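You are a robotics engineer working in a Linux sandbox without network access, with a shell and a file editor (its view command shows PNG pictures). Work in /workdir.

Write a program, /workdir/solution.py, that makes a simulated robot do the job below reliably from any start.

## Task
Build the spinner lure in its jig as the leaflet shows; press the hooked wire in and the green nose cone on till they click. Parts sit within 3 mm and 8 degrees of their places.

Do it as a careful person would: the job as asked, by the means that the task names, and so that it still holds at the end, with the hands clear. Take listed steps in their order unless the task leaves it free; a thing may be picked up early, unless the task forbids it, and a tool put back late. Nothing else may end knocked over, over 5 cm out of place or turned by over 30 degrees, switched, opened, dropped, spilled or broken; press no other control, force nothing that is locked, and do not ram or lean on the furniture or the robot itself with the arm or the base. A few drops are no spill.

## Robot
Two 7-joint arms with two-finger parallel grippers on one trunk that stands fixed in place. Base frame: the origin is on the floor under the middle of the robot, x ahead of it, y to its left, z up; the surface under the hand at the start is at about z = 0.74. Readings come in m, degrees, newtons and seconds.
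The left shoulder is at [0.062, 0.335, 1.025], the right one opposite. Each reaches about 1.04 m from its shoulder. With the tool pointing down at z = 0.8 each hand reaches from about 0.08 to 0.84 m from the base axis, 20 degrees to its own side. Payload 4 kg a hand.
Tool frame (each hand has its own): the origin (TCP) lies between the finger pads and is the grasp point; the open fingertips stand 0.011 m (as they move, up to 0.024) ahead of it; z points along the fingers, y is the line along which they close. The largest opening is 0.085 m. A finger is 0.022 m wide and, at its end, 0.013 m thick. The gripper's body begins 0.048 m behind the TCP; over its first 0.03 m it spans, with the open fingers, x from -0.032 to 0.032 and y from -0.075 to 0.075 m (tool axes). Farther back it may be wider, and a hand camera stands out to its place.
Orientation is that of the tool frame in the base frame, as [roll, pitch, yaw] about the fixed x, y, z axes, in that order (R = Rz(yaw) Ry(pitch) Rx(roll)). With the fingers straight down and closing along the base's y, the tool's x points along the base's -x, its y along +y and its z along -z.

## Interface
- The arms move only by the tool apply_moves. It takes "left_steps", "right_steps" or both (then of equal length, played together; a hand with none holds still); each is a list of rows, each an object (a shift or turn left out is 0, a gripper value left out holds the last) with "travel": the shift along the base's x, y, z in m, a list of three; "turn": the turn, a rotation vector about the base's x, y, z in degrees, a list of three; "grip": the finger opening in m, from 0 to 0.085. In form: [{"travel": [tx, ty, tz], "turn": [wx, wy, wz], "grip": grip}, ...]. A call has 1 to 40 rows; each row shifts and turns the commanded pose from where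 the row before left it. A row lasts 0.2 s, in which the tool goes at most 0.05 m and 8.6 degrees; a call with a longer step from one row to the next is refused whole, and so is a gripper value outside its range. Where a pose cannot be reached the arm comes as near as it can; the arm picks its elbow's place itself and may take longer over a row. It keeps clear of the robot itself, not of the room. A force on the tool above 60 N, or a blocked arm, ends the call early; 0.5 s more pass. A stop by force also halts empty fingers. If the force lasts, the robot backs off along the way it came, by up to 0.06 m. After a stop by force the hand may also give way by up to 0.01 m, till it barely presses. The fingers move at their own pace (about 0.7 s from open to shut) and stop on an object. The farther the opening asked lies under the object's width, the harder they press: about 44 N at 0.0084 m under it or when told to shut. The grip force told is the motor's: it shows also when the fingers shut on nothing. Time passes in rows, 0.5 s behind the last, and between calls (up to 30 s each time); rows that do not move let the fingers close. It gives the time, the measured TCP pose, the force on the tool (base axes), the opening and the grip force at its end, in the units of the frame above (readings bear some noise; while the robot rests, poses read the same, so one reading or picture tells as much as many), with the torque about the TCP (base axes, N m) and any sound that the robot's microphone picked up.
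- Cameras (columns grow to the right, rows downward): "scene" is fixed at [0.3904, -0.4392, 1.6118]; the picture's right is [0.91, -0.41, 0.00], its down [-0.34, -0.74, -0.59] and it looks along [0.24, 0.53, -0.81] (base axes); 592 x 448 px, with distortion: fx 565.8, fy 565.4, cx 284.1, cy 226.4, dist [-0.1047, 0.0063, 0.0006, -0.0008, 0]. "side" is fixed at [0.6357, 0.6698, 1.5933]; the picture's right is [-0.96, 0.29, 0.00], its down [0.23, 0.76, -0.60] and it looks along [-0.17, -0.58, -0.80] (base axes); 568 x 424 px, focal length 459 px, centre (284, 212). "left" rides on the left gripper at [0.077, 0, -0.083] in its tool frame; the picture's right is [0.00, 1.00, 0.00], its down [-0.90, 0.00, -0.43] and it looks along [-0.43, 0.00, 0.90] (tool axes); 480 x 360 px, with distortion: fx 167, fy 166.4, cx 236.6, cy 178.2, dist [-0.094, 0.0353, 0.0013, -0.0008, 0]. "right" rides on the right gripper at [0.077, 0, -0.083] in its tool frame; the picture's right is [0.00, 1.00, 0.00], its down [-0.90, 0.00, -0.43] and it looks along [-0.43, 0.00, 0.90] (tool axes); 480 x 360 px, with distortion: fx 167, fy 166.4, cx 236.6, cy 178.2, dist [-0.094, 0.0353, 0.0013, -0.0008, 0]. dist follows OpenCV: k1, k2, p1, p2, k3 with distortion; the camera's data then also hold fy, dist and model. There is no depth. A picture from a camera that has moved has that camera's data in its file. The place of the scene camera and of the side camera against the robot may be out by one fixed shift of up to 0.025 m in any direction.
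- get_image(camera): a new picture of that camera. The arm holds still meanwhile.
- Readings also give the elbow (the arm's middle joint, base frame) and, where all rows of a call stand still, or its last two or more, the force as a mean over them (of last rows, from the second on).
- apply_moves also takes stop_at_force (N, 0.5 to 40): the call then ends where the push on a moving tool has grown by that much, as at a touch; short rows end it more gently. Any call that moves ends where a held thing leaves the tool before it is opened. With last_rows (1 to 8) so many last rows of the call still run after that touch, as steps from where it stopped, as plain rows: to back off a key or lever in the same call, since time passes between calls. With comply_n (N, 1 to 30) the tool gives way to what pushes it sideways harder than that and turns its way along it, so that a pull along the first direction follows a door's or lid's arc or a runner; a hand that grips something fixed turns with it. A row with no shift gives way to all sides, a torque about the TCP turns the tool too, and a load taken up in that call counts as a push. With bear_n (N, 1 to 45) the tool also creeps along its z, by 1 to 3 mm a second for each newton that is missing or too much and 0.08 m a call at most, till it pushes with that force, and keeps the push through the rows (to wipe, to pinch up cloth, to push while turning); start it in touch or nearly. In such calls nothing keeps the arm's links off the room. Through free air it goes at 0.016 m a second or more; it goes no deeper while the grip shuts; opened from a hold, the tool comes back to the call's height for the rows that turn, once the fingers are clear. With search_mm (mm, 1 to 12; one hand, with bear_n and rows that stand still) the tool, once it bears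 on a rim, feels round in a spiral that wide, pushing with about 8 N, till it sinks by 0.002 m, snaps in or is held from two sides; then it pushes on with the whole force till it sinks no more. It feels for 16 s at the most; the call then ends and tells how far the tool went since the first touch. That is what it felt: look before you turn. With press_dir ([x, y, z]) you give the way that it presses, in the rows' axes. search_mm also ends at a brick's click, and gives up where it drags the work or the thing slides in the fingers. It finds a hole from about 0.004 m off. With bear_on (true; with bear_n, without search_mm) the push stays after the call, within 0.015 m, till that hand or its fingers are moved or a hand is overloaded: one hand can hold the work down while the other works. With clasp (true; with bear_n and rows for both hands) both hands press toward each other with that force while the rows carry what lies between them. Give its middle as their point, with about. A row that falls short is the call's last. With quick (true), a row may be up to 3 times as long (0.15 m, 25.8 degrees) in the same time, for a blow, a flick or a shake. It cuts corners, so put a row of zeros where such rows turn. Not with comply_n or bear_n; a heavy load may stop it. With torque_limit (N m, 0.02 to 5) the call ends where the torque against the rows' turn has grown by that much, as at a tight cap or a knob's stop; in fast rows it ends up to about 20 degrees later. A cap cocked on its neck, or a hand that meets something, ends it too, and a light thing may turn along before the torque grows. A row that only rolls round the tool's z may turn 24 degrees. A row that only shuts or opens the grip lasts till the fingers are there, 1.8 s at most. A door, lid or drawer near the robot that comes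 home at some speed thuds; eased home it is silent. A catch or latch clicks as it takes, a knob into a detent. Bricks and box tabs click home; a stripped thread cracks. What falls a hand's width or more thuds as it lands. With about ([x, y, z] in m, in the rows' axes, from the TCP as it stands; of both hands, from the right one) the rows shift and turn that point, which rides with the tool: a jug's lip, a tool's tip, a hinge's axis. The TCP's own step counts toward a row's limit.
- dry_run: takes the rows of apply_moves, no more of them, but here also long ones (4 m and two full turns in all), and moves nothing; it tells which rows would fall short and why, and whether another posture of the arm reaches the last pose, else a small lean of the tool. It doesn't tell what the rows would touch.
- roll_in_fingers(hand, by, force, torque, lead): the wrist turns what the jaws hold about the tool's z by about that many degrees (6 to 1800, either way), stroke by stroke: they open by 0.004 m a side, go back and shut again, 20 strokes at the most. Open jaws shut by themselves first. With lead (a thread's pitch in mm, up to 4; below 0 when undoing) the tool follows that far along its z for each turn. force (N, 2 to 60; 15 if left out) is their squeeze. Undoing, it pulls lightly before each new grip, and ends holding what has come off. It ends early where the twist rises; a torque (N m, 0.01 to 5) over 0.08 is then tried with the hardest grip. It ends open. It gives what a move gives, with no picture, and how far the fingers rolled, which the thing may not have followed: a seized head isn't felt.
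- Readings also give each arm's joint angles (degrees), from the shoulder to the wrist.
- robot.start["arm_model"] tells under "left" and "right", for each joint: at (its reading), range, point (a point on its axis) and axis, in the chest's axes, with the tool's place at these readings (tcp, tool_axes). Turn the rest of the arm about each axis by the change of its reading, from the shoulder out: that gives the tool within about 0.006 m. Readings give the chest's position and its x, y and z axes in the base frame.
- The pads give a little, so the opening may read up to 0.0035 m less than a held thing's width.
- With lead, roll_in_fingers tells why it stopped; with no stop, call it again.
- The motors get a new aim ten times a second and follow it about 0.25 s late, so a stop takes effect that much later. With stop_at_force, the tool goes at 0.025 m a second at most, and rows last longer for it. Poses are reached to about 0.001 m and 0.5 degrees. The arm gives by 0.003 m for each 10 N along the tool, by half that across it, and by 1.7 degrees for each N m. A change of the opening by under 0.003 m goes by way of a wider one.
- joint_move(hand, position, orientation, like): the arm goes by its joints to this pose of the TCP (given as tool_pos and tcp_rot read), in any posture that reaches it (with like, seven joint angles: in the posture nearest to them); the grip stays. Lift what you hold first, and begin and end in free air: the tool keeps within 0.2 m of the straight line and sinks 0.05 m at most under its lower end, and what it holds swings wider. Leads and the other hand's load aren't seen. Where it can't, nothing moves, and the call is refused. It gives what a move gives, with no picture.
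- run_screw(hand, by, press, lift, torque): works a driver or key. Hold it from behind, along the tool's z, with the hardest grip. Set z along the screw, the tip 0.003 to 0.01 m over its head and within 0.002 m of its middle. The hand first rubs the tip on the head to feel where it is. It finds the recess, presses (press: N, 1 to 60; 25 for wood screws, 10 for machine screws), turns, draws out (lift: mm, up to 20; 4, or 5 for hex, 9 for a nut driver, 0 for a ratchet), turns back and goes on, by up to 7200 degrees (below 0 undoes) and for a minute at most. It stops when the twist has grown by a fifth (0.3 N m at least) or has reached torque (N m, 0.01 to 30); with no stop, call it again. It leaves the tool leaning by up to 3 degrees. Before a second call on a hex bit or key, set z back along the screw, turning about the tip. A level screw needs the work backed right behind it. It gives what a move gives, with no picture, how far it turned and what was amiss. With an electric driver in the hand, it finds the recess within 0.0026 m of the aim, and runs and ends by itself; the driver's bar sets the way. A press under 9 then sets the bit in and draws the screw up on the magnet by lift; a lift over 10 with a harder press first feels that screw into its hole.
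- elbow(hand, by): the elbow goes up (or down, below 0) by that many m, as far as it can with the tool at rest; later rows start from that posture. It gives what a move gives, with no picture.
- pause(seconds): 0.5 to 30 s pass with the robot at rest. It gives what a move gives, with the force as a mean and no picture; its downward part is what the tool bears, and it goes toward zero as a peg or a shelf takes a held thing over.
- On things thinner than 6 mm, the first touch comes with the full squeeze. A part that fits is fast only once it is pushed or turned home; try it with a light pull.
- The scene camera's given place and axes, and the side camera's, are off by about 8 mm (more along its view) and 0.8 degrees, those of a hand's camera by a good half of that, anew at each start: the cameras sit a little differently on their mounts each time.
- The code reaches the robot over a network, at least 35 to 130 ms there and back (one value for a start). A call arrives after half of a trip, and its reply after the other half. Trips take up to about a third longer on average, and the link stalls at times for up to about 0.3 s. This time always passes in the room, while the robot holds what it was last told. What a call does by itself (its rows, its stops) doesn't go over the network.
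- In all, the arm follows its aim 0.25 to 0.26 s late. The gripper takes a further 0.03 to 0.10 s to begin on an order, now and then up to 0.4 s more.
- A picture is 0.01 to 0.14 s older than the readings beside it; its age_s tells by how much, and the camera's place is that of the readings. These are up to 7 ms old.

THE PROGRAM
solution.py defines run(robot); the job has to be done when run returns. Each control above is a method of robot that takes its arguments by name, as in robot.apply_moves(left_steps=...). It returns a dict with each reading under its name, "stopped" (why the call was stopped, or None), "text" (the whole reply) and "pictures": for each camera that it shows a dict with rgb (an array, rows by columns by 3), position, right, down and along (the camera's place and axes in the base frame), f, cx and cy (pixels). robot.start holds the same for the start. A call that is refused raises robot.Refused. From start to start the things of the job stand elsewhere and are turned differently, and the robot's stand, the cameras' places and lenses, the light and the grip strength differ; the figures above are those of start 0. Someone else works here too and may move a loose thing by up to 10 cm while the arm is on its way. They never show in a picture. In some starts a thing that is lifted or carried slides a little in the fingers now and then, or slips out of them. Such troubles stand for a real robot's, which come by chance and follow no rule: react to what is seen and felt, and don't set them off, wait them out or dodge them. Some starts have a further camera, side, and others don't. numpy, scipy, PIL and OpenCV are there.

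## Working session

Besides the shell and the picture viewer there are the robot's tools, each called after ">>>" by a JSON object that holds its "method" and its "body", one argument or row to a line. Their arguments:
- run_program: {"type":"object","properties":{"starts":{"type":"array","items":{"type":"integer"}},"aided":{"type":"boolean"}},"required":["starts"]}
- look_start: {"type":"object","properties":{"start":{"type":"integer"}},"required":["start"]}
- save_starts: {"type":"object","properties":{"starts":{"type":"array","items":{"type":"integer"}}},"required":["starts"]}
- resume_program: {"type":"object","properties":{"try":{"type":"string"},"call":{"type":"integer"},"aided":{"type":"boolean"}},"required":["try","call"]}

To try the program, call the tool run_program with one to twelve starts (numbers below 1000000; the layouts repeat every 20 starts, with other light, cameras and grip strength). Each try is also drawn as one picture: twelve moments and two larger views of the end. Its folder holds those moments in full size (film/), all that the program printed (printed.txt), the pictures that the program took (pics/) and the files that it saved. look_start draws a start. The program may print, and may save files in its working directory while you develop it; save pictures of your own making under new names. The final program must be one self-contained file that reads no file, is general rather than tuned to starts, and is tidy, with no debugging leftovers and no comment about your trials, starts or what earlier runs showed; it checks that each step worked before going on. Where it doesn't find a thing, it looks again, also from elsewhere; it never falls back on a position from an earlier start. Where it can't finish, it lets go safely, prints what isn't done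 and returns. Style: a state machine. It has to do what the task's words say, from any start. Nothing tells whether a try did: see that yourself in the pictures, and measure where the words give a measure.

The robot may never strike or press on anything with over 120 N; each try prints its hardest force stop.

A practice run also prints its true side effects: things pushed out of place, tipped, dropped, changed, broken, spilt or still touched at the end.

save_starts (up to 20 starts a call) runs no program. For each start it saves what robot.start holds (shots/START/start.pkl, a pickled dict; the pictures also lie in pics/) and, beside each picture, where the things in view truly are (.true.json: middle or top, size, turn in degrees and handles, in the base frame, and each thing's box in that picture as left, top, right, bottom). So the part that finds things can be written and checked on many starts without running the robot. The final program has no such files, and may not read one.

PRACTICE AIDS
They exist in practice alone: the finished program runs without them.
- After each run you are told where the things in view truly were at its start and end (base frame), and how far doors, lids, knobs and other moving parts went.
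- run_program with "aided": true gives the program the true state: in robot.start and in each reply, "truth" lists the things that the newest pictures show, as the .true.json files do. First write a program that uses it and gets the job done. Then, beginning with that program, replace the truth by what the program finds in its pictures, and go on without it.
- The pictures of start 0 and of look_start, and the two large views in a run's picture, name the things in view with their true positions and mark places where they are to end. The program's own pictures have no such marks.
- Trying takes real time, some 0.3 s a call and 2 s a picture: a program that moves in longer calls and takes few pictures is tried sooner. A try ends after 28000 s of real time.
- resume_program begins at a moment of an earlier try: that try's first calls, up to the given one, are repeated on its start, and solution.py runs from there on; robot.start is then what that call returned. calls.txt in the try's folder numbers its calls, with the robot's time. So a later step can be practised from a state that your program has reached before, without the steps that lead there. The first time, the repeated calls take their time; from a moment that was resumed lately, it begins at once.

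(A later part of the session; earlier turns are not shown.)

>>> {"method": "run_program", "body": {
  "starts": [222,223,224,226,227,228,229,230,251,232,233,234]
}}

```text
start 222: the program ran to its end; ended at 893 s after 514 calls; force stops 0; side effects: none; picture: runs/054_start222/film.png
truly, at the start (base frame, m): lure skirt middle [0.405, 0.281, 0.753], turned -21.0 degrees; brass lure body middle [0.463, 0.193, 0.763], turned 112.0 degrees; red bead middle [0.523, 0.246, 0.747], turned -123.0 degrees; lure propeller middle [0.482, 0.122, 0.756], turned 89.0 degrees; yellow bead middle [0.586, -0.055, 0.746], turned 74.0 degrees; hooked wire middle [0.385, 0.015, 0.752], turned -145.0 degrees; nose cone middle [0.271, 0.119, 0.763], turned -86.0 degrees; lure jig middle [0.41, -0.265, 0.766], turned -90.0 degrees; lure parts board middle [0.374, 0.059, 0.761], turned -90.0 degrees; lure leaflet middle [0.715, -0.009, 0.873], turned -88.0 degrees
truly, at the end (base frame, m): lure skirt middle [0.411, -0.251, 0.837], turned 11.0 degrees; brass lure body middle [0.411, -0.251, 0.864], turned 160.0 degrees; red bead middle [0.411, -0.251, 0.885], turned -120.0 degrees; lure propeller middle [0.411, -0.251, 0.9], turned -87.0 degrees; yellow bead middle [0.411, -0.251, 0.913], turned 0.0 degrees; hooked wire middle [0.411, -0.262, 0.843], turned -89.0 degrees; nose cone middle [0.411, -0.251, 0.935], turned 90.0 degrees; blue beaded hook middle [0.413, -0.576, 0.756], turned -96.0 degrees; yellow beaded hook middle [0.327, -0.558, 0.756], turned -82.0 degrees; red beaded hook middle [0.509, -0.562, 0.756], turned -76.0 degrees; yellow rig braid middle [0.341, -0.663, 0.75]; blue rig braid middle [0.421, -0.678, 0.75]; rig parts board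 middle [0.42, -0.675, 0.747], turned -90.0 degrees; yellow lead weight middle [0.346, -0.747, 0.757], turned -104.0 degrees; lure jig middle [0.411, -0.264, 0.766], turned -89.0 degrees; lure parts board middle [0.374, 0.059, 0.761], turned -90.0 degrees
The hooked wire is in place.
The orange skirt is in place.
The brass body is in place.
The red bead is in place.
The propeller is in place.
The yellow bead is in place.
Setback: the nose cone has left the left hand.
The nose cone is in place.
The lure is built.

start 223: the program ran to its end; ended at 650 s after 433 calls; force stops 0; side effects: none; picture: runs/054_start223/film.png
truly, at the start (base frame, m): lure skirt middle [0.538, -0.019, 0.762], turned 43.0 degrees; brass lure body middle [0.378, 0.131, 0.754], turned -48.0 degrees; red bead middle [0.72, 0.135, 0.747], turned 40.0 degrees; lure propeller middle [0.432, 0.183, 0.756], turned -138.0 degrees; yellow bead middle [0.366, 0.083, 0.746], turned -94.0 degrees; hooked wire middle [0.601, -0.049, 0.749], turned 178.0 degrees; nose cone middle [0.36, 0.048, 0.754], turned -117.0 degrees; lure jig middle [0.51, -0.265, 0.766], turned -90.0 degrees; lure parts board middle [0.529, 0.093, 0.761], turned -88.0 degrees; lure leaflet middle [0.825, -0.134, 0.873], turned -89.0 degrees; yellow beaded hook middle [0.427, -0.558, 0.756], turned -82.0 degrees; blue beaded hook middle [0.513, -0.575, 0.756], turned -96.0 degrees
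truly, at the end (base frame, m): lure skirt middle [0.51, -0.252, 0.837], turned 58.0 degrees; brass lure body middle [0.51, -0.252, 0.864], turned -5.0 degrees; red bead middle [0.51, -0.252, 0.885], turned 24.0 degrees; lure propeller middle [0.51, -0.252, 0.9], turned -91.0 degrees; yellow bead middle [0.51, -0.252, 0.913], turned -53.0 degrees; hooked wire middle [0.51, -0.263, 0.843], turned -89.0 degrees; nose cone middle [0.51, -0.252, 0.935], turned -89.0 degrees; yellow beaded hook middle [0.427, -0.558, 0.756], turned -82.0 degrees; blue beaded hook middle [0.513, -0.575, 0.756], turned -96.0 degrees; yellow rig braid middle [0.441, -0.663, 0.75]; blue rig braid middle [0.521, -0.678, 0.75]; rig parts board middle [0.52, -0.675, 0.747], turned -90.0 degrees; red beaded hook middle [0.609, -0.562, 0.756], turned -76.0 degrees; yellow lead weight middle [0.446, -0.747, 0.757], turned -104.0 degrees; red rig braid middle [0.608, -0.669, 0.75]; lure jig middle [0.51, -0.265, 0.766], turned -90.0 degrees
The hooked wire is in place.
The orange skirt is in place.
The brass body is in place.
The red bead is in place.
The propeller is in place.
The yellow bead is in place.
The nose cone is in place.
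The lure is built.

start 224: the program ran to its end; ended at 1056 s after 608 calls; force stops 0; side effects: none; picture: runs/054_start224/film.png
truly, at the start (base frame, m): lure skirt middle [0.568, 0.237, 0.753], turned -2.0 degrees; brass lure body middle [0.364, 0.116, 0.763], turned -128.0 degrees; red bead middle [0.426, 0.162, 0.756], turned 111.0 degrees; lure propeller middle [0.27, 0.312, 0.747], turned 83.0 degrees; yellow bead middle [0.492, 0.082, 0.755], turned -21.0 degrees; hooked wire middle [0.519, 0.322, 0.751], turned -116.0 degrees; nose cone middle [0.62, 0.093, 0.754], turned 43.0 degrees; lure jig middle [0.41, -0.165, 0.766], turned -90.0 degrees; lure parts board middle [0.42, 0.195, 0.761], turned -90.0 degrees; lure leaflet middle [0.798, 0.029, 0.873], turned -87.0 degrees; red beaded hook middle [0.509, -0.462, 0.756], turned -76.0 degrees
truly, at the end (base frame, m): lure skirt middle [0.412, -0.15, 0.837], turned 32.0 degrees; brass lure body middle [0.412, -0.15, 0.864], turned -103.0 degrees; red bead middle [0.412, -0.15, 0.885], turned 127.0 degrees; lure propeller middle [0.412, -0.15, 0.9], turned 94.0 degrees; yellow bead middle [0.412, -0.15, 0.913], turned 45.0 degrees; hooked wire middle [0.412, -0.161, 0.843], turned -90.0 degrees; nose cone middle [0.412, -0.15, 0.935], turned -85.0 degrees; blue beaded hook middle [0.412, -0.476, 0.756], turned -96.0 degrees; yellow beaded hook middle [0.327, -0.458, 0.756], turned -82.0 degrees; red beaded hook middle [0.509, -0.462, 0.756], turned -76.0 degrees; yellow rig braid middle [0.341, -0.563, 0.75]; blue rig braid middle [0.421, -0.578, 0.75]; rig parts board middle [0.42, -0.575, 0.747], turned -90.0 degrees; red rig braid middle [0.508, -0.569, 0.75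]; yellow lead weight middle [0.346, -0.647, 0.757], turned -104.0 degrees; lure jig middle [0.412, -0.163, 0.766], turned -88.0 degrees
Setback: the left hand has no proper hold of the hooked wire.
The hooked wire is in place.
Setback: the fingers met something over the orange skirt.
The orange skirt is in place.
Setback: the left arm was stopped: stopped (left hand): the held thing left the tool; the commanded pose is now the measured one.
The brass body is in place.
The red bead is in place.
The propeller is in place.
The yellow bead is in place.
The nose cone is in place.
The lure is built.

start 226: the program ran to its end; ended at 642 s after 409 calls; force stops 0; side effects: none; picture: runs/054_start226/film.png
truly, at the start (base frame, m): lure skirt middle [0.541, 0.057, 0.762], turned 58.0 degrees; brass lure body middle [0.399, -0.001, 0.754], turned -40.0 degrees; red bead middle [0.661, 0.22, 0.747], turned -72.0 degrees; lure propeller middle [0.568, 0.349, 0.747], turned 0.0 degrees; yellow bead middle [0.377, 0.292, 0.746], turned -53.0 degrees; hooked wire middle [0.396, 0.185, 0.749], turned 92.0 degrees; nose cone middle [0.525, 0.183, 0.763], turned 84.0 degrees; lure parts board middle [0.52, 0.145, 0.761], turned -90.0 degrees; lure jig middle [0.51, -0.215, 0.766], turned -90.0 degrees; lure leaflet middle [0.831, -0.148, 0.873], turned -109.0 degrees
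truly, at the end (base frame, m): lure skirt middle [0.51, -0.202, 0.837], turned 74.0 degrees; brass lure body middle [0.51, -0.202, 0.864], turned 37.0 degrees; red bead middle [0.51, -0.202, 0.885], turned -56.0 degrees; lure propeller middle [0.509, -0.201, 0.9], turned -86.0 degrees; yellow bead middle [0.51, -0.202, 0.913], turned -8.0 degrees; hooked wire middle [0.51, -0.213, 0.843], turned -89.0 degrees; nose cone middle [0.51, -0.202, 0.935], turned 94.0 degrees; yellow beaded hook middle [0.427, -0.508, 0.756], turned -82.0 degrees; blue beaded hook middle [0.512, -0.525, 0.756], turned -96.0 degrees; yellow rig braid middle [0.441, -0.613, 0.75]; rig parts board middle [0.52, -0.625, 0.747], turned -90.0 degrees; red beaded hook middle [0.609, -0.512, 0.756], turned -76.0 degrees; yellow lead weight middle [0.446, -0.697, 0.757], turned -104.0 degrees; red rig braid middle [0.608, -0.619, 0.75]; lure jig middle [0.51, -0.215, 0.766], turned -90.0 degrees; lure parts board middle [0.52, 0.15, 0.761], turned -91.0 degrees
The hooked wire is in place.
The orange skirt is in place.
The brass body is in place.
The red bead is in place.
The propeller is in place.
The yellow bead is in place.
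The nose cone is in place.
The lure is built.

start 227: the program ran to its end; ended at 682 s after 423 calls; force stops 0; side effects: none; picture: runs/054_start227/film.png
truly, at the start (base frame, m): lure skirt middle [0.66, 0.365, 0.753], turned -12.0 degrees; brass lure body middle [0.684, 0.184, 0.754], turned 88.0 degrees; red bead middle [0.504, 0.23, 0.756], turned 83.0 degrees; lure propeller middle [0.525, 0.052, 0.756], turned 43.0 degrees; yellow bead middle [0.488, 0.144, 0.755], turned 120.0 degrees; hooked wire middle [0.495, 0.349, 0.75], turned -174.0 degrees; nose cone middle [0.392, 0.043, 0.754], turned -1.0 degrees; lure jig middle [0.51, -0.165, 0.766], turned -90.0 degrees; lure parts board middle [0.52, 0.195, 0.761], turned -90.0 degrees; lure leaflet middle [0.802, -0.103, 0.873], turned -86.0 degrees
truly, at the end (base frame, m): lure skirt middle [0.51, -0.152, 0.837], turned -53.0 degrees; brass lure body middle [0.511, -0.152, 0.864], turned 88.0 degrees; red bead middle [0.511, -0.151, 0.885], turned 97.0 degrees; lure propeller middle [0.511, -0.152, 0.9], turned 93.0 degrees; yellow bead middle [0.51, -0.152, 0.913], turned 166.0 degrees; hooked wire middle [0.51, -0.163, 0.843], turned -90.0 degrees; nose cone middle [0.51, -0.152, 0.935], turned 90.0 degrees; yellow beaded hook middle [0.427, -0.458, 0.756], turned -82.0 degrees; blue beaded hook middle [0.512, -0.475, 0.756], turned -96.0 degrees; yellow rig braid middle [0.441, -0.563, 0.75]; rig parts board middle [0.52, -0.575, 0.747], turned -90.0 degrees; red beaded hook middle [0.609, -0.462, 0.756], turned -76.0 degrees; yellow lead weight middle [0.446, -0.647, 0.757], turned -104.0 degrees; red rig braid middle [0.608, -0.569, 0.75]; lure jig middle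 [0.51, -0.165, 0.766], turned -90.0 degrees; lure parts board middle [0.52, 0.195, 0.761], turned -90.0 degrees
The hooked wire is in place.
The orange skirt is in place.
Setback: the brass body no longer lies where it was seen.
The brass body is in place.
The red bead is in place.
The propeller is in place.
The yellow bead is in place.
The nose cone is in place.
The lure is built.

start 228: the program ran to its end; ended at 764 s after 442 calls; force stops 0; side effects: none; picture: runs/054_start228/film.png
truly, at the start (base frame, m): lure skirt middle [0.34, 0.19, 0.753], turned 151.0 degrees; brass lure body middle [0.405, 0.428, 0.754], turned 18.0 degrees; red bead middle [0.616, 0.301, 0.747], turned -142.0 degrees; lure propeller middle [0.353, 0.235, 0.749], turned 14.0 degrees; yellow bead middle [0.45, 0.363, 0.755], turned 30.0 degrees; hooked wire middle [0.35, 0.143, 0.747], turned -26.0 degrees; nose cone middle [0.329, 0.378, 0.754], turned 136.0 degrees; lure jig middle [0.46, -0.115, 0.766], turned -90.0 degrees; lure parts board middle [0.47, 0.245, 0.761], turned -90.0 degrees; lure leaflet middle [0.76, -0.021, 0.873], turned -86.0 degrees
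truly, at the end (base frame, m): lure skirt middle [0.46, -0.101, 0.837], turned -134.0 degrees; brass lure body middle [0.461, -0.101, 0.864], turned 16.0 degrees; red bead middle [0.461, -0.101, 0.885], turned -158.0 degrees; lure propeller middle [0.461, -0.101, 0.9], turned 93.0 degrees; yellow bead middle [0.461, -0.101, 0.913], turned 31.0 degrees; hooked wire middle [0.461, -0.112, 0.843], turned -89.0 degrees; nose cone middle [0.46, -0.101, 0.935], turned -95.0 degrees; yellow beaded hook middle [0.377, -0.408, 0.756], turned -82.0 degrees; blue beaded hook middle [0.462, -0.425, 0.756], turned -96.0 degrees; yellow rig braid middle [0.391, -0.513, 0.75]; red beaded hook middle [0.559, -0.412, 0.756], turned -76.0 degrees; blue rig braid middle [0.471, -0.528, 0.75]; rig parts board middle [0.47, -0.525, 0.747], turned -90.0 degrees; yellow lead weight middle [0.396, -0.597, 0.757], turned -104.0 degrees; red rig braid middle [0.558, -0.519, 0.75]; lure jig middle [0.461, -0.114, 0.766], turned -89.0 degrees
The hooked wire is in place.
The orange skirt is in place.
The brass body is in place.
The red bead is in place.
The propeller is in place.
The yellow bead is in place.
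The nose cone is in place.
The lure is built.

start 229: the program ran to its end; ended at 778 s after 462 calls; force stops 0; side effects: none; picture: runs/054_start229/film.png
truly, at the start (base frame, m): lure skirt middle [0.299, -0.059, 0.758], turned -157.0 degrees; brass lure body middle [0.294, 0.087, 0.754], turned -107.0 degrees; red bead middle [0.391, 0.061, 0.756], turned -81.0 degrees; lure propeller middle [0.41, 0.213, 0.749], turned -102.0 degrees; yellow bead middle [0.552, 0.088, 0.746], turned -175.0 degrees; hooked wire middle [0.334, 0.235, 0.745], turned 171.0 degrees; nose cone middle [0.469, 0.241, 0.754], turned 158.0 degrees; lure jig middle [0.41, -0.315, 0.766], turned -90.0 degrees; lure leaflet middle [0.77, -0.14, 0.873], turned -90.0 degrees; lure parts board middle [0.42, 0.045, 0.761], turned -90.0 degrees
truly, at the end (base frame, m): lure skirt middle [0.41, -0.302, 0.837], turned -72.0 degrees; brass lure body middle [0.411, -0.302, 0.864], turned -33.0 degrees; red bead middle [0.411, -0.302, 0.885], turned -36.0 degrees; lure propeller middle [0.411, -0.302, 0.9], turned 93.0 degrees; yellow bead middle [0.411, -0.302, 0.913], turned -174.0 degrees; hooked wire middle [0.41, -0.313, 0.843], turned -90.0 degrees; nose cone middle [0.41, -0.302, 0.935], turned -91.0 degrees; blue beaded hook middle [0.413, -0.626, 0.756], turned -96.0 degrees; yellow beaded hook middle [0.327, -0.608, 0.756], turned -82.0 degrees; red beaded hook middle [0.509, -0.612, 0.756], turned -76.0 degrees; yellow rig braid middle [0.341, -0.713, 0.75]; blue rig braid middle [0.421, -0.728, 0.75]; rig parts board middle [0.42, -0.725, 0.747], turned -90.0 degrees; red rig braid middle [0.508, -0.719, 0.75]; yellow lead weight middle [0.346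, -0.797, 0.757], turned -104.0 degrees; lure jig middle [0.41, -0.315, 0.766], turned -90.0 degrees
The hooked wire is in place.
The orange skirt is in place.
The brass body is in place.
The red bead is in place.
The propeller is in place.
Setback: the left hand has no proper hold of the yellow bead.
The yellow bead is in place.
The nose cone is in place.
The lure is built.

start 230: the program ran to its end; ended at 770 s after 462 calls; force stops 0; side effects: none; picture: runs/054_start230/film.png
truly, at the start (base frame, m): lure skirt middle [0.663, 0.026, 0.753], turned -14.0 degrees; brass lure body middle [0.521, 0.086, 0.763], turned -129.0 degrees; red bead middle [0.368, 0.215, 0.747], turned 113.0 degrees; lure propeller middle [0.47, 0.125, 0.756], turned -8.0 degrees; yellow bead middle [0.623, 0.046, 0.755], turned -94.0 degrees; hooked wire middle [0.676, 0.301, 0.746], turned -34.0 degrees; nose cone middle [0.667, 0.174, 0.754], turned -54.0 degrees; lure parts board middle [0.52, 0.145, 0.761], turned -90.0 degrees; lure jig middle [0.51, -0.215, 0.766], turned -90.0 degrees; lure leaflet middle [0.851, -0.034, 0.873], turned -104.0 degrees
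truly, at the end (base frame, m): lure skirt middle [0.51, -0.202, 0.837], turned -104.0 degrees; brass lure body middle [0.51, -0.202, 0.864], turned -111.0 degrees; red bead middle [0.51, -0.202, 0.885], turned 173.0 degrees; lure propeller middle [0.51, -0.202, 0.9], turned 91.0 degrees; yellow bead middle [0.51, -0.202, 0.913], turned -102.0 degrees; hooked wire middle [0.51, -0.213, 0.843], turned -91.0 degrees; nose cone middle [0.51, -0.202, 0.935], turned -92.0 degrees; yellow beaded hook middle [0.427, -0.508, 0.756], turned -82.0 degrees; blue beaded hook middle [0.512, -0.526, 0.756], turned -96.0 degrees; yellow rig braid middle [0.44, -0.613, 0.75]; rig parts board middle [0.52, -0.625, 0.747], turned -90.0 degrees; red beaded hook middle [0.609, -0.512, 0.756], turned -76.0 degrees; yellow lead weight middle [0.446, -0.697, 0.757], turned -104.0 degrees; red rig braid middle [0.608, -0.619, 0.75]; lure jig middle [0.51, -0.215, 0.766], turned -90.0 degrees; lure parts board middle [0.52, 0.145, 0.761], turned -90.0 degrees
The hooked wire is in place.
The orange skirt is in place.
The brass body is in place.
Setback: the left hand has no proper hold of the red bead.
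The red bead is in place.
The propeller is in place.
The yellow bead is in place.
The nose cone is in place.
The lure is built.

start 251: the program ran to its end; ended at 1084 s after 584 calls; force stops 0; side effects: none; picture: runs/054_start251/film.png
truly, at the start (base frame, m): lure skirt middle [0.593, 0.202, 0.753], turned -178.0 degrees; brass lure body middle [0.28, 0.266, 0.754], turned 154.0 degrees; red bead middle [0.351, 0.178, 0.757], turned 11.0 degrees; lure propeller middle [0.52, 0.124, 0.756], turned 168.0 degrees; yellow bead middle [0.522, -0.028, 0.748], turned 69.0 degrees; hooked wire middle [0.408, -0.016, 0.748], turned 111.0 degrees; nose cone middle [0.391, 0.055, 0.763], turned 36.0 degrees; lure jig middle [0.41, -0.215, 0.766], turned -90.0 degrees; lure parts board middle [0.42, 0.145, 0.761], turned -90.0 degrees; lure leaflet middle [0.758, 0.029, 0.873], turned -79.0 degrees; red beaded hook middle [0.509, -0.512, 0.756], turned -76.0 degrees
truly, at the end (base frame, m): lure skirt middle [0.41, -0.202, 0.837], turned 149.0 degrees; brass lure body middle [0.41, -0.202, 0.864], turned -134.0 degrees; red bead middle [0.41, -0.202, 0.885], turned -75.0 degrees; lure propeller middle [0.411, -0.202, 0.9], turned 91.0 degrees; yellow bead middle [0.41, -0.202, 0.913], turned 75.0 degrees; hooked wire middle [0.41, -0.213, 0.843], turned -91.0 degrees; nose cone middle [0.411, -0.202, 0.935], turned 93.0 degrees; blue beaded hook middle [0.412, -0.526, 0.756], turned -96.0 degrees; yellow beaded hook middle [0.327, -0.508, 0.756], turned -82.0 degrees; red beaded hook middle [0.509, -0.512, 0.756], turned -76.0 degrees; yellow rig braid middle [0.341, -0.613, 0.75]; blue rig braid middle [0.421, -0.628, 0.75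]; rig parts board middle [0.42, -0.625, 0.747], turned -90.0 degrees; red rig braid middle [0.508, -0.619, 0.75]; yellow lead weight middle [0.346, -0.697, 0.757], turned -104.0 degrees; lure jig middle [0.41, -0.215, 0.766], turned -90.0 degrees
The hooked wire is in place.
The orange skirt is in place.
The brass body is in place.
Setback: the red bead has left the left hand.
Setback: the red bead cannot be brought over the wire.
The red bead is in place.
Setback: the left arm was stopped: stopped (left hand): the held thing left the tool; the commanded pose is now the measured one.
The propeller is in place.
The yellow bead is in place.
The nose cone is in place.
The lure is built.

start 232: the program ran to its end; ended at 728 s after 443 calls; force stops 0; side effects: none; picture: runs/054_start232/film.png
truly, at the start (base frame, m): lure skirt middle [0.392, 0.151, 0.762], turned 139.0 degrees; brass lure body middle [0.502, -0.063, 0.754], turned -162.0 degrees; red bead middle [0.424, -0.058, 0.756], turned 144.0 degrees; lure propeller middle [0.435, 0.273, 0.747], turned 164.0 degrees; yellow bead middle [0.506, 0.235, 0.746], turned 113.0 degrees; hooked wire middle [0.277, 0.207, 0.75], turned -100.0 degrees; nose cone middle [0.5, 0.028, 0.754], turned -94.0 degrees; lure jig middle [0.36, -0.265, 0.766], turned -90.0 degrees; lure leaflet middle [0.705, -0.032, 0.873], turned -76.0 degrees; lure parts board middle [0.356, 0.07, 0.761], turned -92.0 degrees
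truly, at the end (base frame, m): lure skirt middle [0.362, -0.251, 0.837], turned 170.0 degrees; brass lure body middle [0.361, -0.251, 0.864], turned -146.0 degrees; red bead middle [0.361, -0.251, 0.885], turned 160.0 degrees; lure propeller middle [0.361, -0.251, 0.9], turned -86.0 degrees; yellow bead middle [0.361, -0.251, 0.913], turned 114.0 degrees; hooked wire middle [0.361, -0.262, 0.843], turned -91.0 degrees; nose cone middle [0.361, -0.251, 0.935], turned -89.0 degrees; blue beaded hook middle [0.362, -0.576, 0.756], turned -96.0 degrees; red beaded hook middle [0.459, -0.562, 0.756], turned -76.0 degrees; yellow beaded hook middle [0.277, -0.558, 0.756], turned -82.0 degrees; blue rig braid middle [0.37, -0.678, 0.75]; rig parts board middle [0.37, -0.675, 0.747], turned -90.0 degrees; yellow rig braid middle [0.29, -0.663, 0.75]; yellow lead weight middle [0.296, -0.747, 0.757], turned -104.0 degrees; lure jig middle [0.361, -0.264, 0.766], turned -89.0 degrees; lure parts board middle [0.356, 0.07, 0.761], turned -92.0 degrees
The hooked wire is in place.
Setback: the orange skirt no longer lies where it was seen.
The orange skirt is in place.
The brass body is in place.
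The red bead is in place.
The propeller is in place.
The yellow bead is in place.
The nose cone is in place.
The lure is built.

start 233: the program ran to its end; ended at 728 s after 429 calls; force stops 0; side effects: none; picture: runs/054_start233/film.png
truly, at the start (base frame, m): lure skirt middle [0.389, 0.264, 0.762], turned -14.0 degrees; brass lure body middle [0.464, 0.176, 0.763], turned 57.0 degrees; red bead middle [0.444, 0.256, 0.756], turned 89.0 degrees; lure propeller middle [0.362, 0.161, 0.756], turned 161.0 degrees; yellow bead middle [0.225, 0.196, 0.746], turned -150.0 degrees; hooked wire middle [0.537, 0.058, 0.743], turned 0.0 degrees; nose cone middle [0.458, 0.386, 0.754], turned 16.0 degrees; lure parts board middle [0.37, 0.195, 0.761], turned -90.0 degrees; lure jig middle [0.36, -0.165, 0.766], turned -90.0 degrees; lure leaflet middle [0.729, -0.065, 0.873], turned -84.0 degrees
truly, at the end (base frame, m): lure skirt middle [0.36, -0.151, 0.837], turned 39.0 degrees; brass lure body middle [0.36, -0.152, 0.864], turned 75.0 degrees; red bead middle [0.36, -0.152, 0.885], turned 75.0 degrees; lure propeller middle [0.36, -0.152, 0.9], turned -88.0 degrees; yellow bead middle [0.36, -0.152, 0.913], turned -46.0 degrees; hooked wire middle [0.36, -0.163, 0.843], turned -90.0 degrees; nose cone middle [0.36, -0.152, 0.935], turned 88.0 degrees; blue beaded hook middle [0.362, -0.476, 0.756], turned -96.0 degrees; red beaded hook middle [0.459, -0.462, 0.756], turned -76.0 degrees; yellow beaded hook middle [0.277, -0.458, 0.756], turned -82.0 degrees; blue rig braid middle [0.37, -0.578, 0.75]; rig parts board middle [0.37, -0.575, 0.747], turned -90.0 degrees; red rig braid middle [0.458, -0.569, 0.75]; yellow rig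 braid middle [0.29, -0.563, 0.75]; yellow lead weight middle [0.296, -0.647, 0.757], turned -104.0 degrees; lure jig middle [0.36, -0.165, 0.766], turned -90.0 degrees
The hooked wire is in place.
The orange skirt is in place.
The brass body is in place.
The red bead is in place.
The propeller is in place.
The yellow bead is in place.
The nose cone is in place.
The lure is built.

start 234: the program ran to its end; ended at 853 s after 506 calls; force stops 0; side effects: none; picture: runs/054_start234/film.png
truly, at the start (base frame, m): lure skirt middle [0.267, 0.228, 0.753], turned -77.0 degrees; brass lure body middle [0.373, 0.29, 0.754], turned -34.0 degrees; red bead middle [0.608, 0.212, 0.747], turned 85.0 degrees; lure propeller middle [0.383, -0.073, 0.749], turned 73.0 degrees; yellow bead middle [0.496, -0.083, 0.746], turned 18.0 degrees; hooked wire middle [0.282, 0.083, 0.747], turned 99.0 degrees; nose cone middle [0.497, 0.253, 0.763], turned -157.0 degrees; lure parts board middle [0.42, 0.095, 0.761], turned -90.0 degrees; lure jig middle [0.41, -0.265, 0.766], turned -90.0 degrees; lure leaflet middle [0.684, -0.051, 0.873], turned -90.0 degrees
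truly, at the end (base frame, m): lure skirt middle [0.41, -0.252, 0.837], turned 13.0 degrees; brass lure body middle [0.41, -0.252, 0.864], turned -6.0 degrees; red bead middle [0.41, -0.252, 0.885], turned 157.0 degrees; lure propeller middle [0.41, -0.252, 0.9], turned -90.0 degrees; yellow bead middle [0.41, -0.252, 0.913], turned 34.0 degrees; hooked wire middle [0.41, -0.263, 0.843], turned -90.0 degrees; nose cone middle [0.41, -0.252, 0.935], turned -90.0 degrees; blue beaded hook middle [0.413, -0.576, 0.756], turned -96.0 degrees; yellow beaded hook middle [0.327, -0.558, 0.756], turned -82.0 degrees; red beaded hook middle [0.509, -0.562, 0.756], turned -76.0 degrees; yellow rig braid middle [0.341, -0.663, 0.75]; blue rig braid middle [0.421, -0.678, 0.75]; rig parts board middle [0.42, -0.675, 0.747], turned -90.0 degrees; yellow lead weight middle [0.346, -0.747, 0.757], turned -104.0 degrees; lure jig middle [0.41, -0.265, 0.766], turned -90.0 degrees; lure parts board middle [0.42, 0.095, 0.761], turned -90.0 degrees
The hooked wire is in place.
The orange skirt is in place.
The brass body is in place.
Setback: the left arm was stopped: stopped (left hand): the held thing left the tool; the commanded pose is now the measured one.
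The red bead is in place.
Setback: the propeller has left the left hand.
The propeller is in place.
The yellow bead is in place.
The nose cone is in place.
The lure is built.
```

View /workdir/runs/054_start251/film.png

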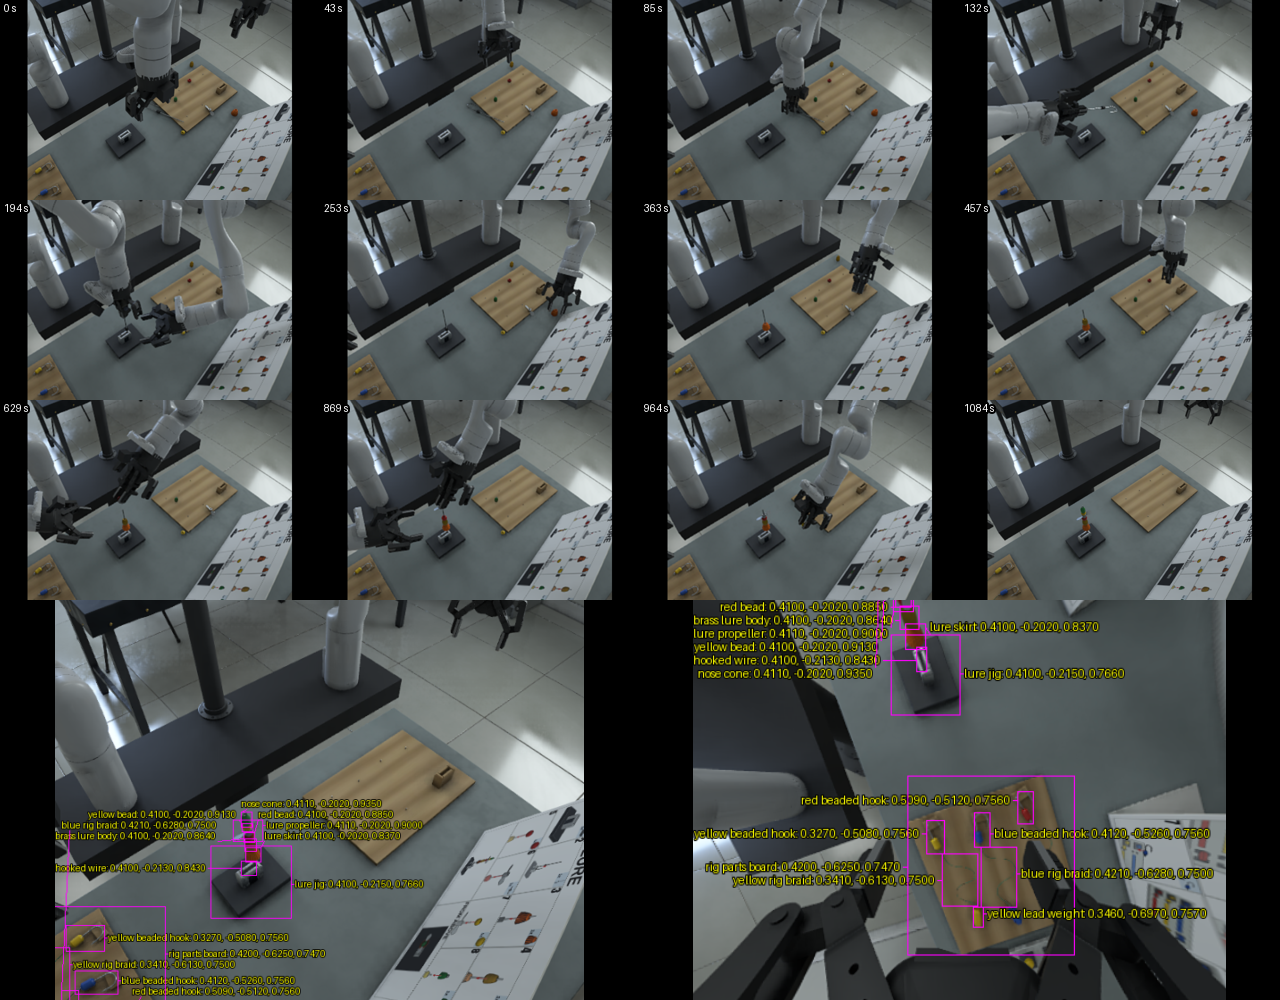

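View /workdir/runs/054_start224/film.png

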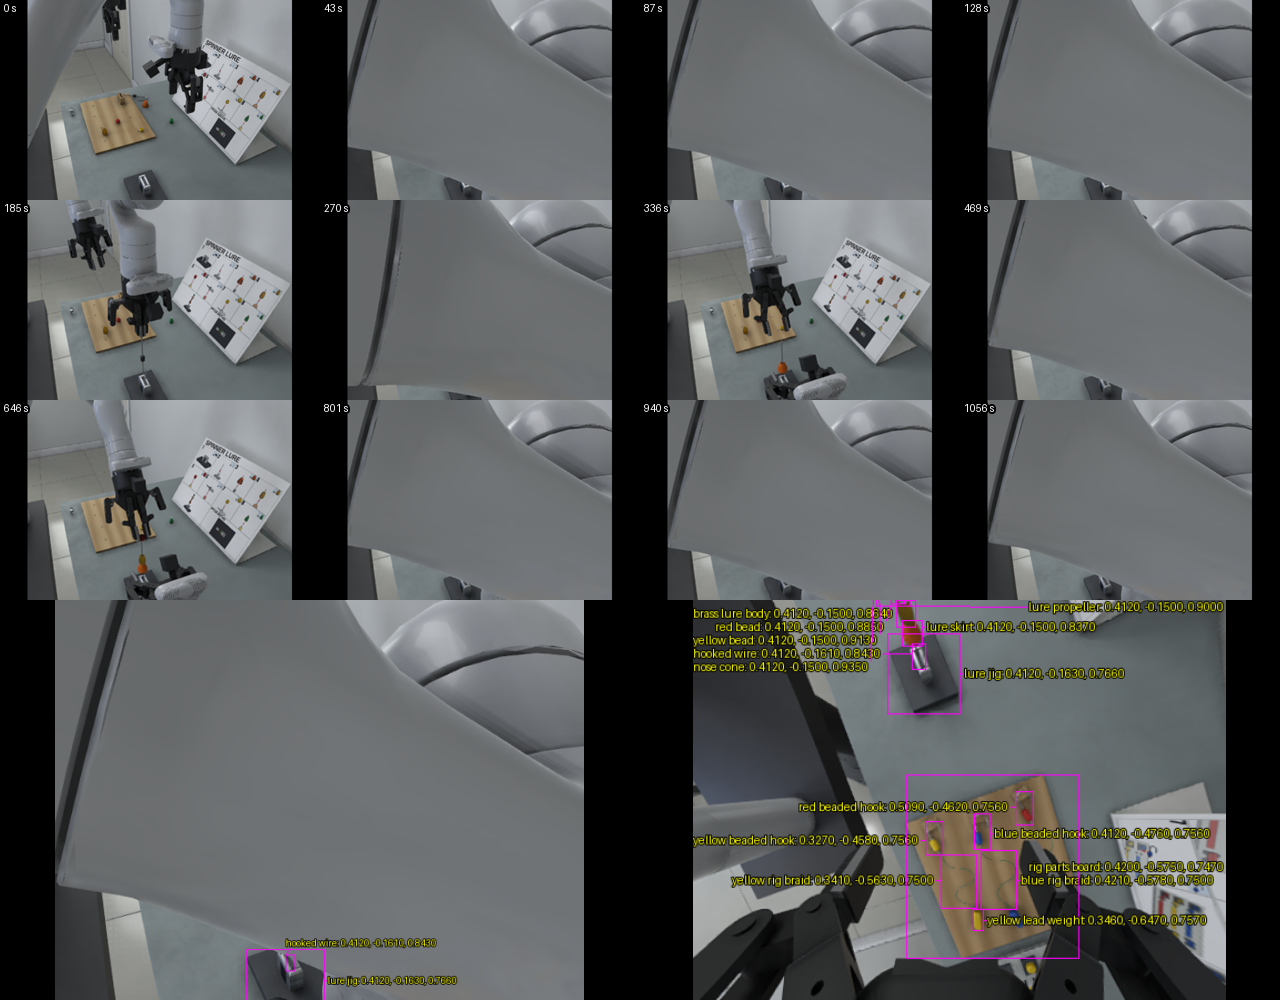

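```bash
cd /workdir; ls runs/054_start224 runs/054_start224/film | head -40; cat dev/judge.py | head -60; df -h /workdir | tail -1
```

```text
runs/054_start224:
calls.txt
film
film.png
pics
printed.txt
solution.py

runs/054_start224/film:
00_0s.png
01_43s.png
02_87s.png
03_128s.png
04_185s.png
05_270s.png
06_336s.png
07_469s.png
08_646s.png
09_801s.png
10_940s.png
11_1056s.png
import sys,glob,pickle,os,numpy as np
for d in sorted(glob.glob('/workdir/runs/%s_start*'%sys.argv[1]),key=lambda d:int(d.split('start')[-1])):
    L=open(d+'/log.txt').read().split('\n'); T=[l for l in L if l.startswith('  TRUE')]
    print(os.path.basename(d),len(T),[l for l in L if l.startswith('END')][-1:][0][:24] if any(l.startswith('END') for l in L) else 'no END',sum('!!' in l for l in L))
/dev/vda        252G   12G   70G  15% /
```

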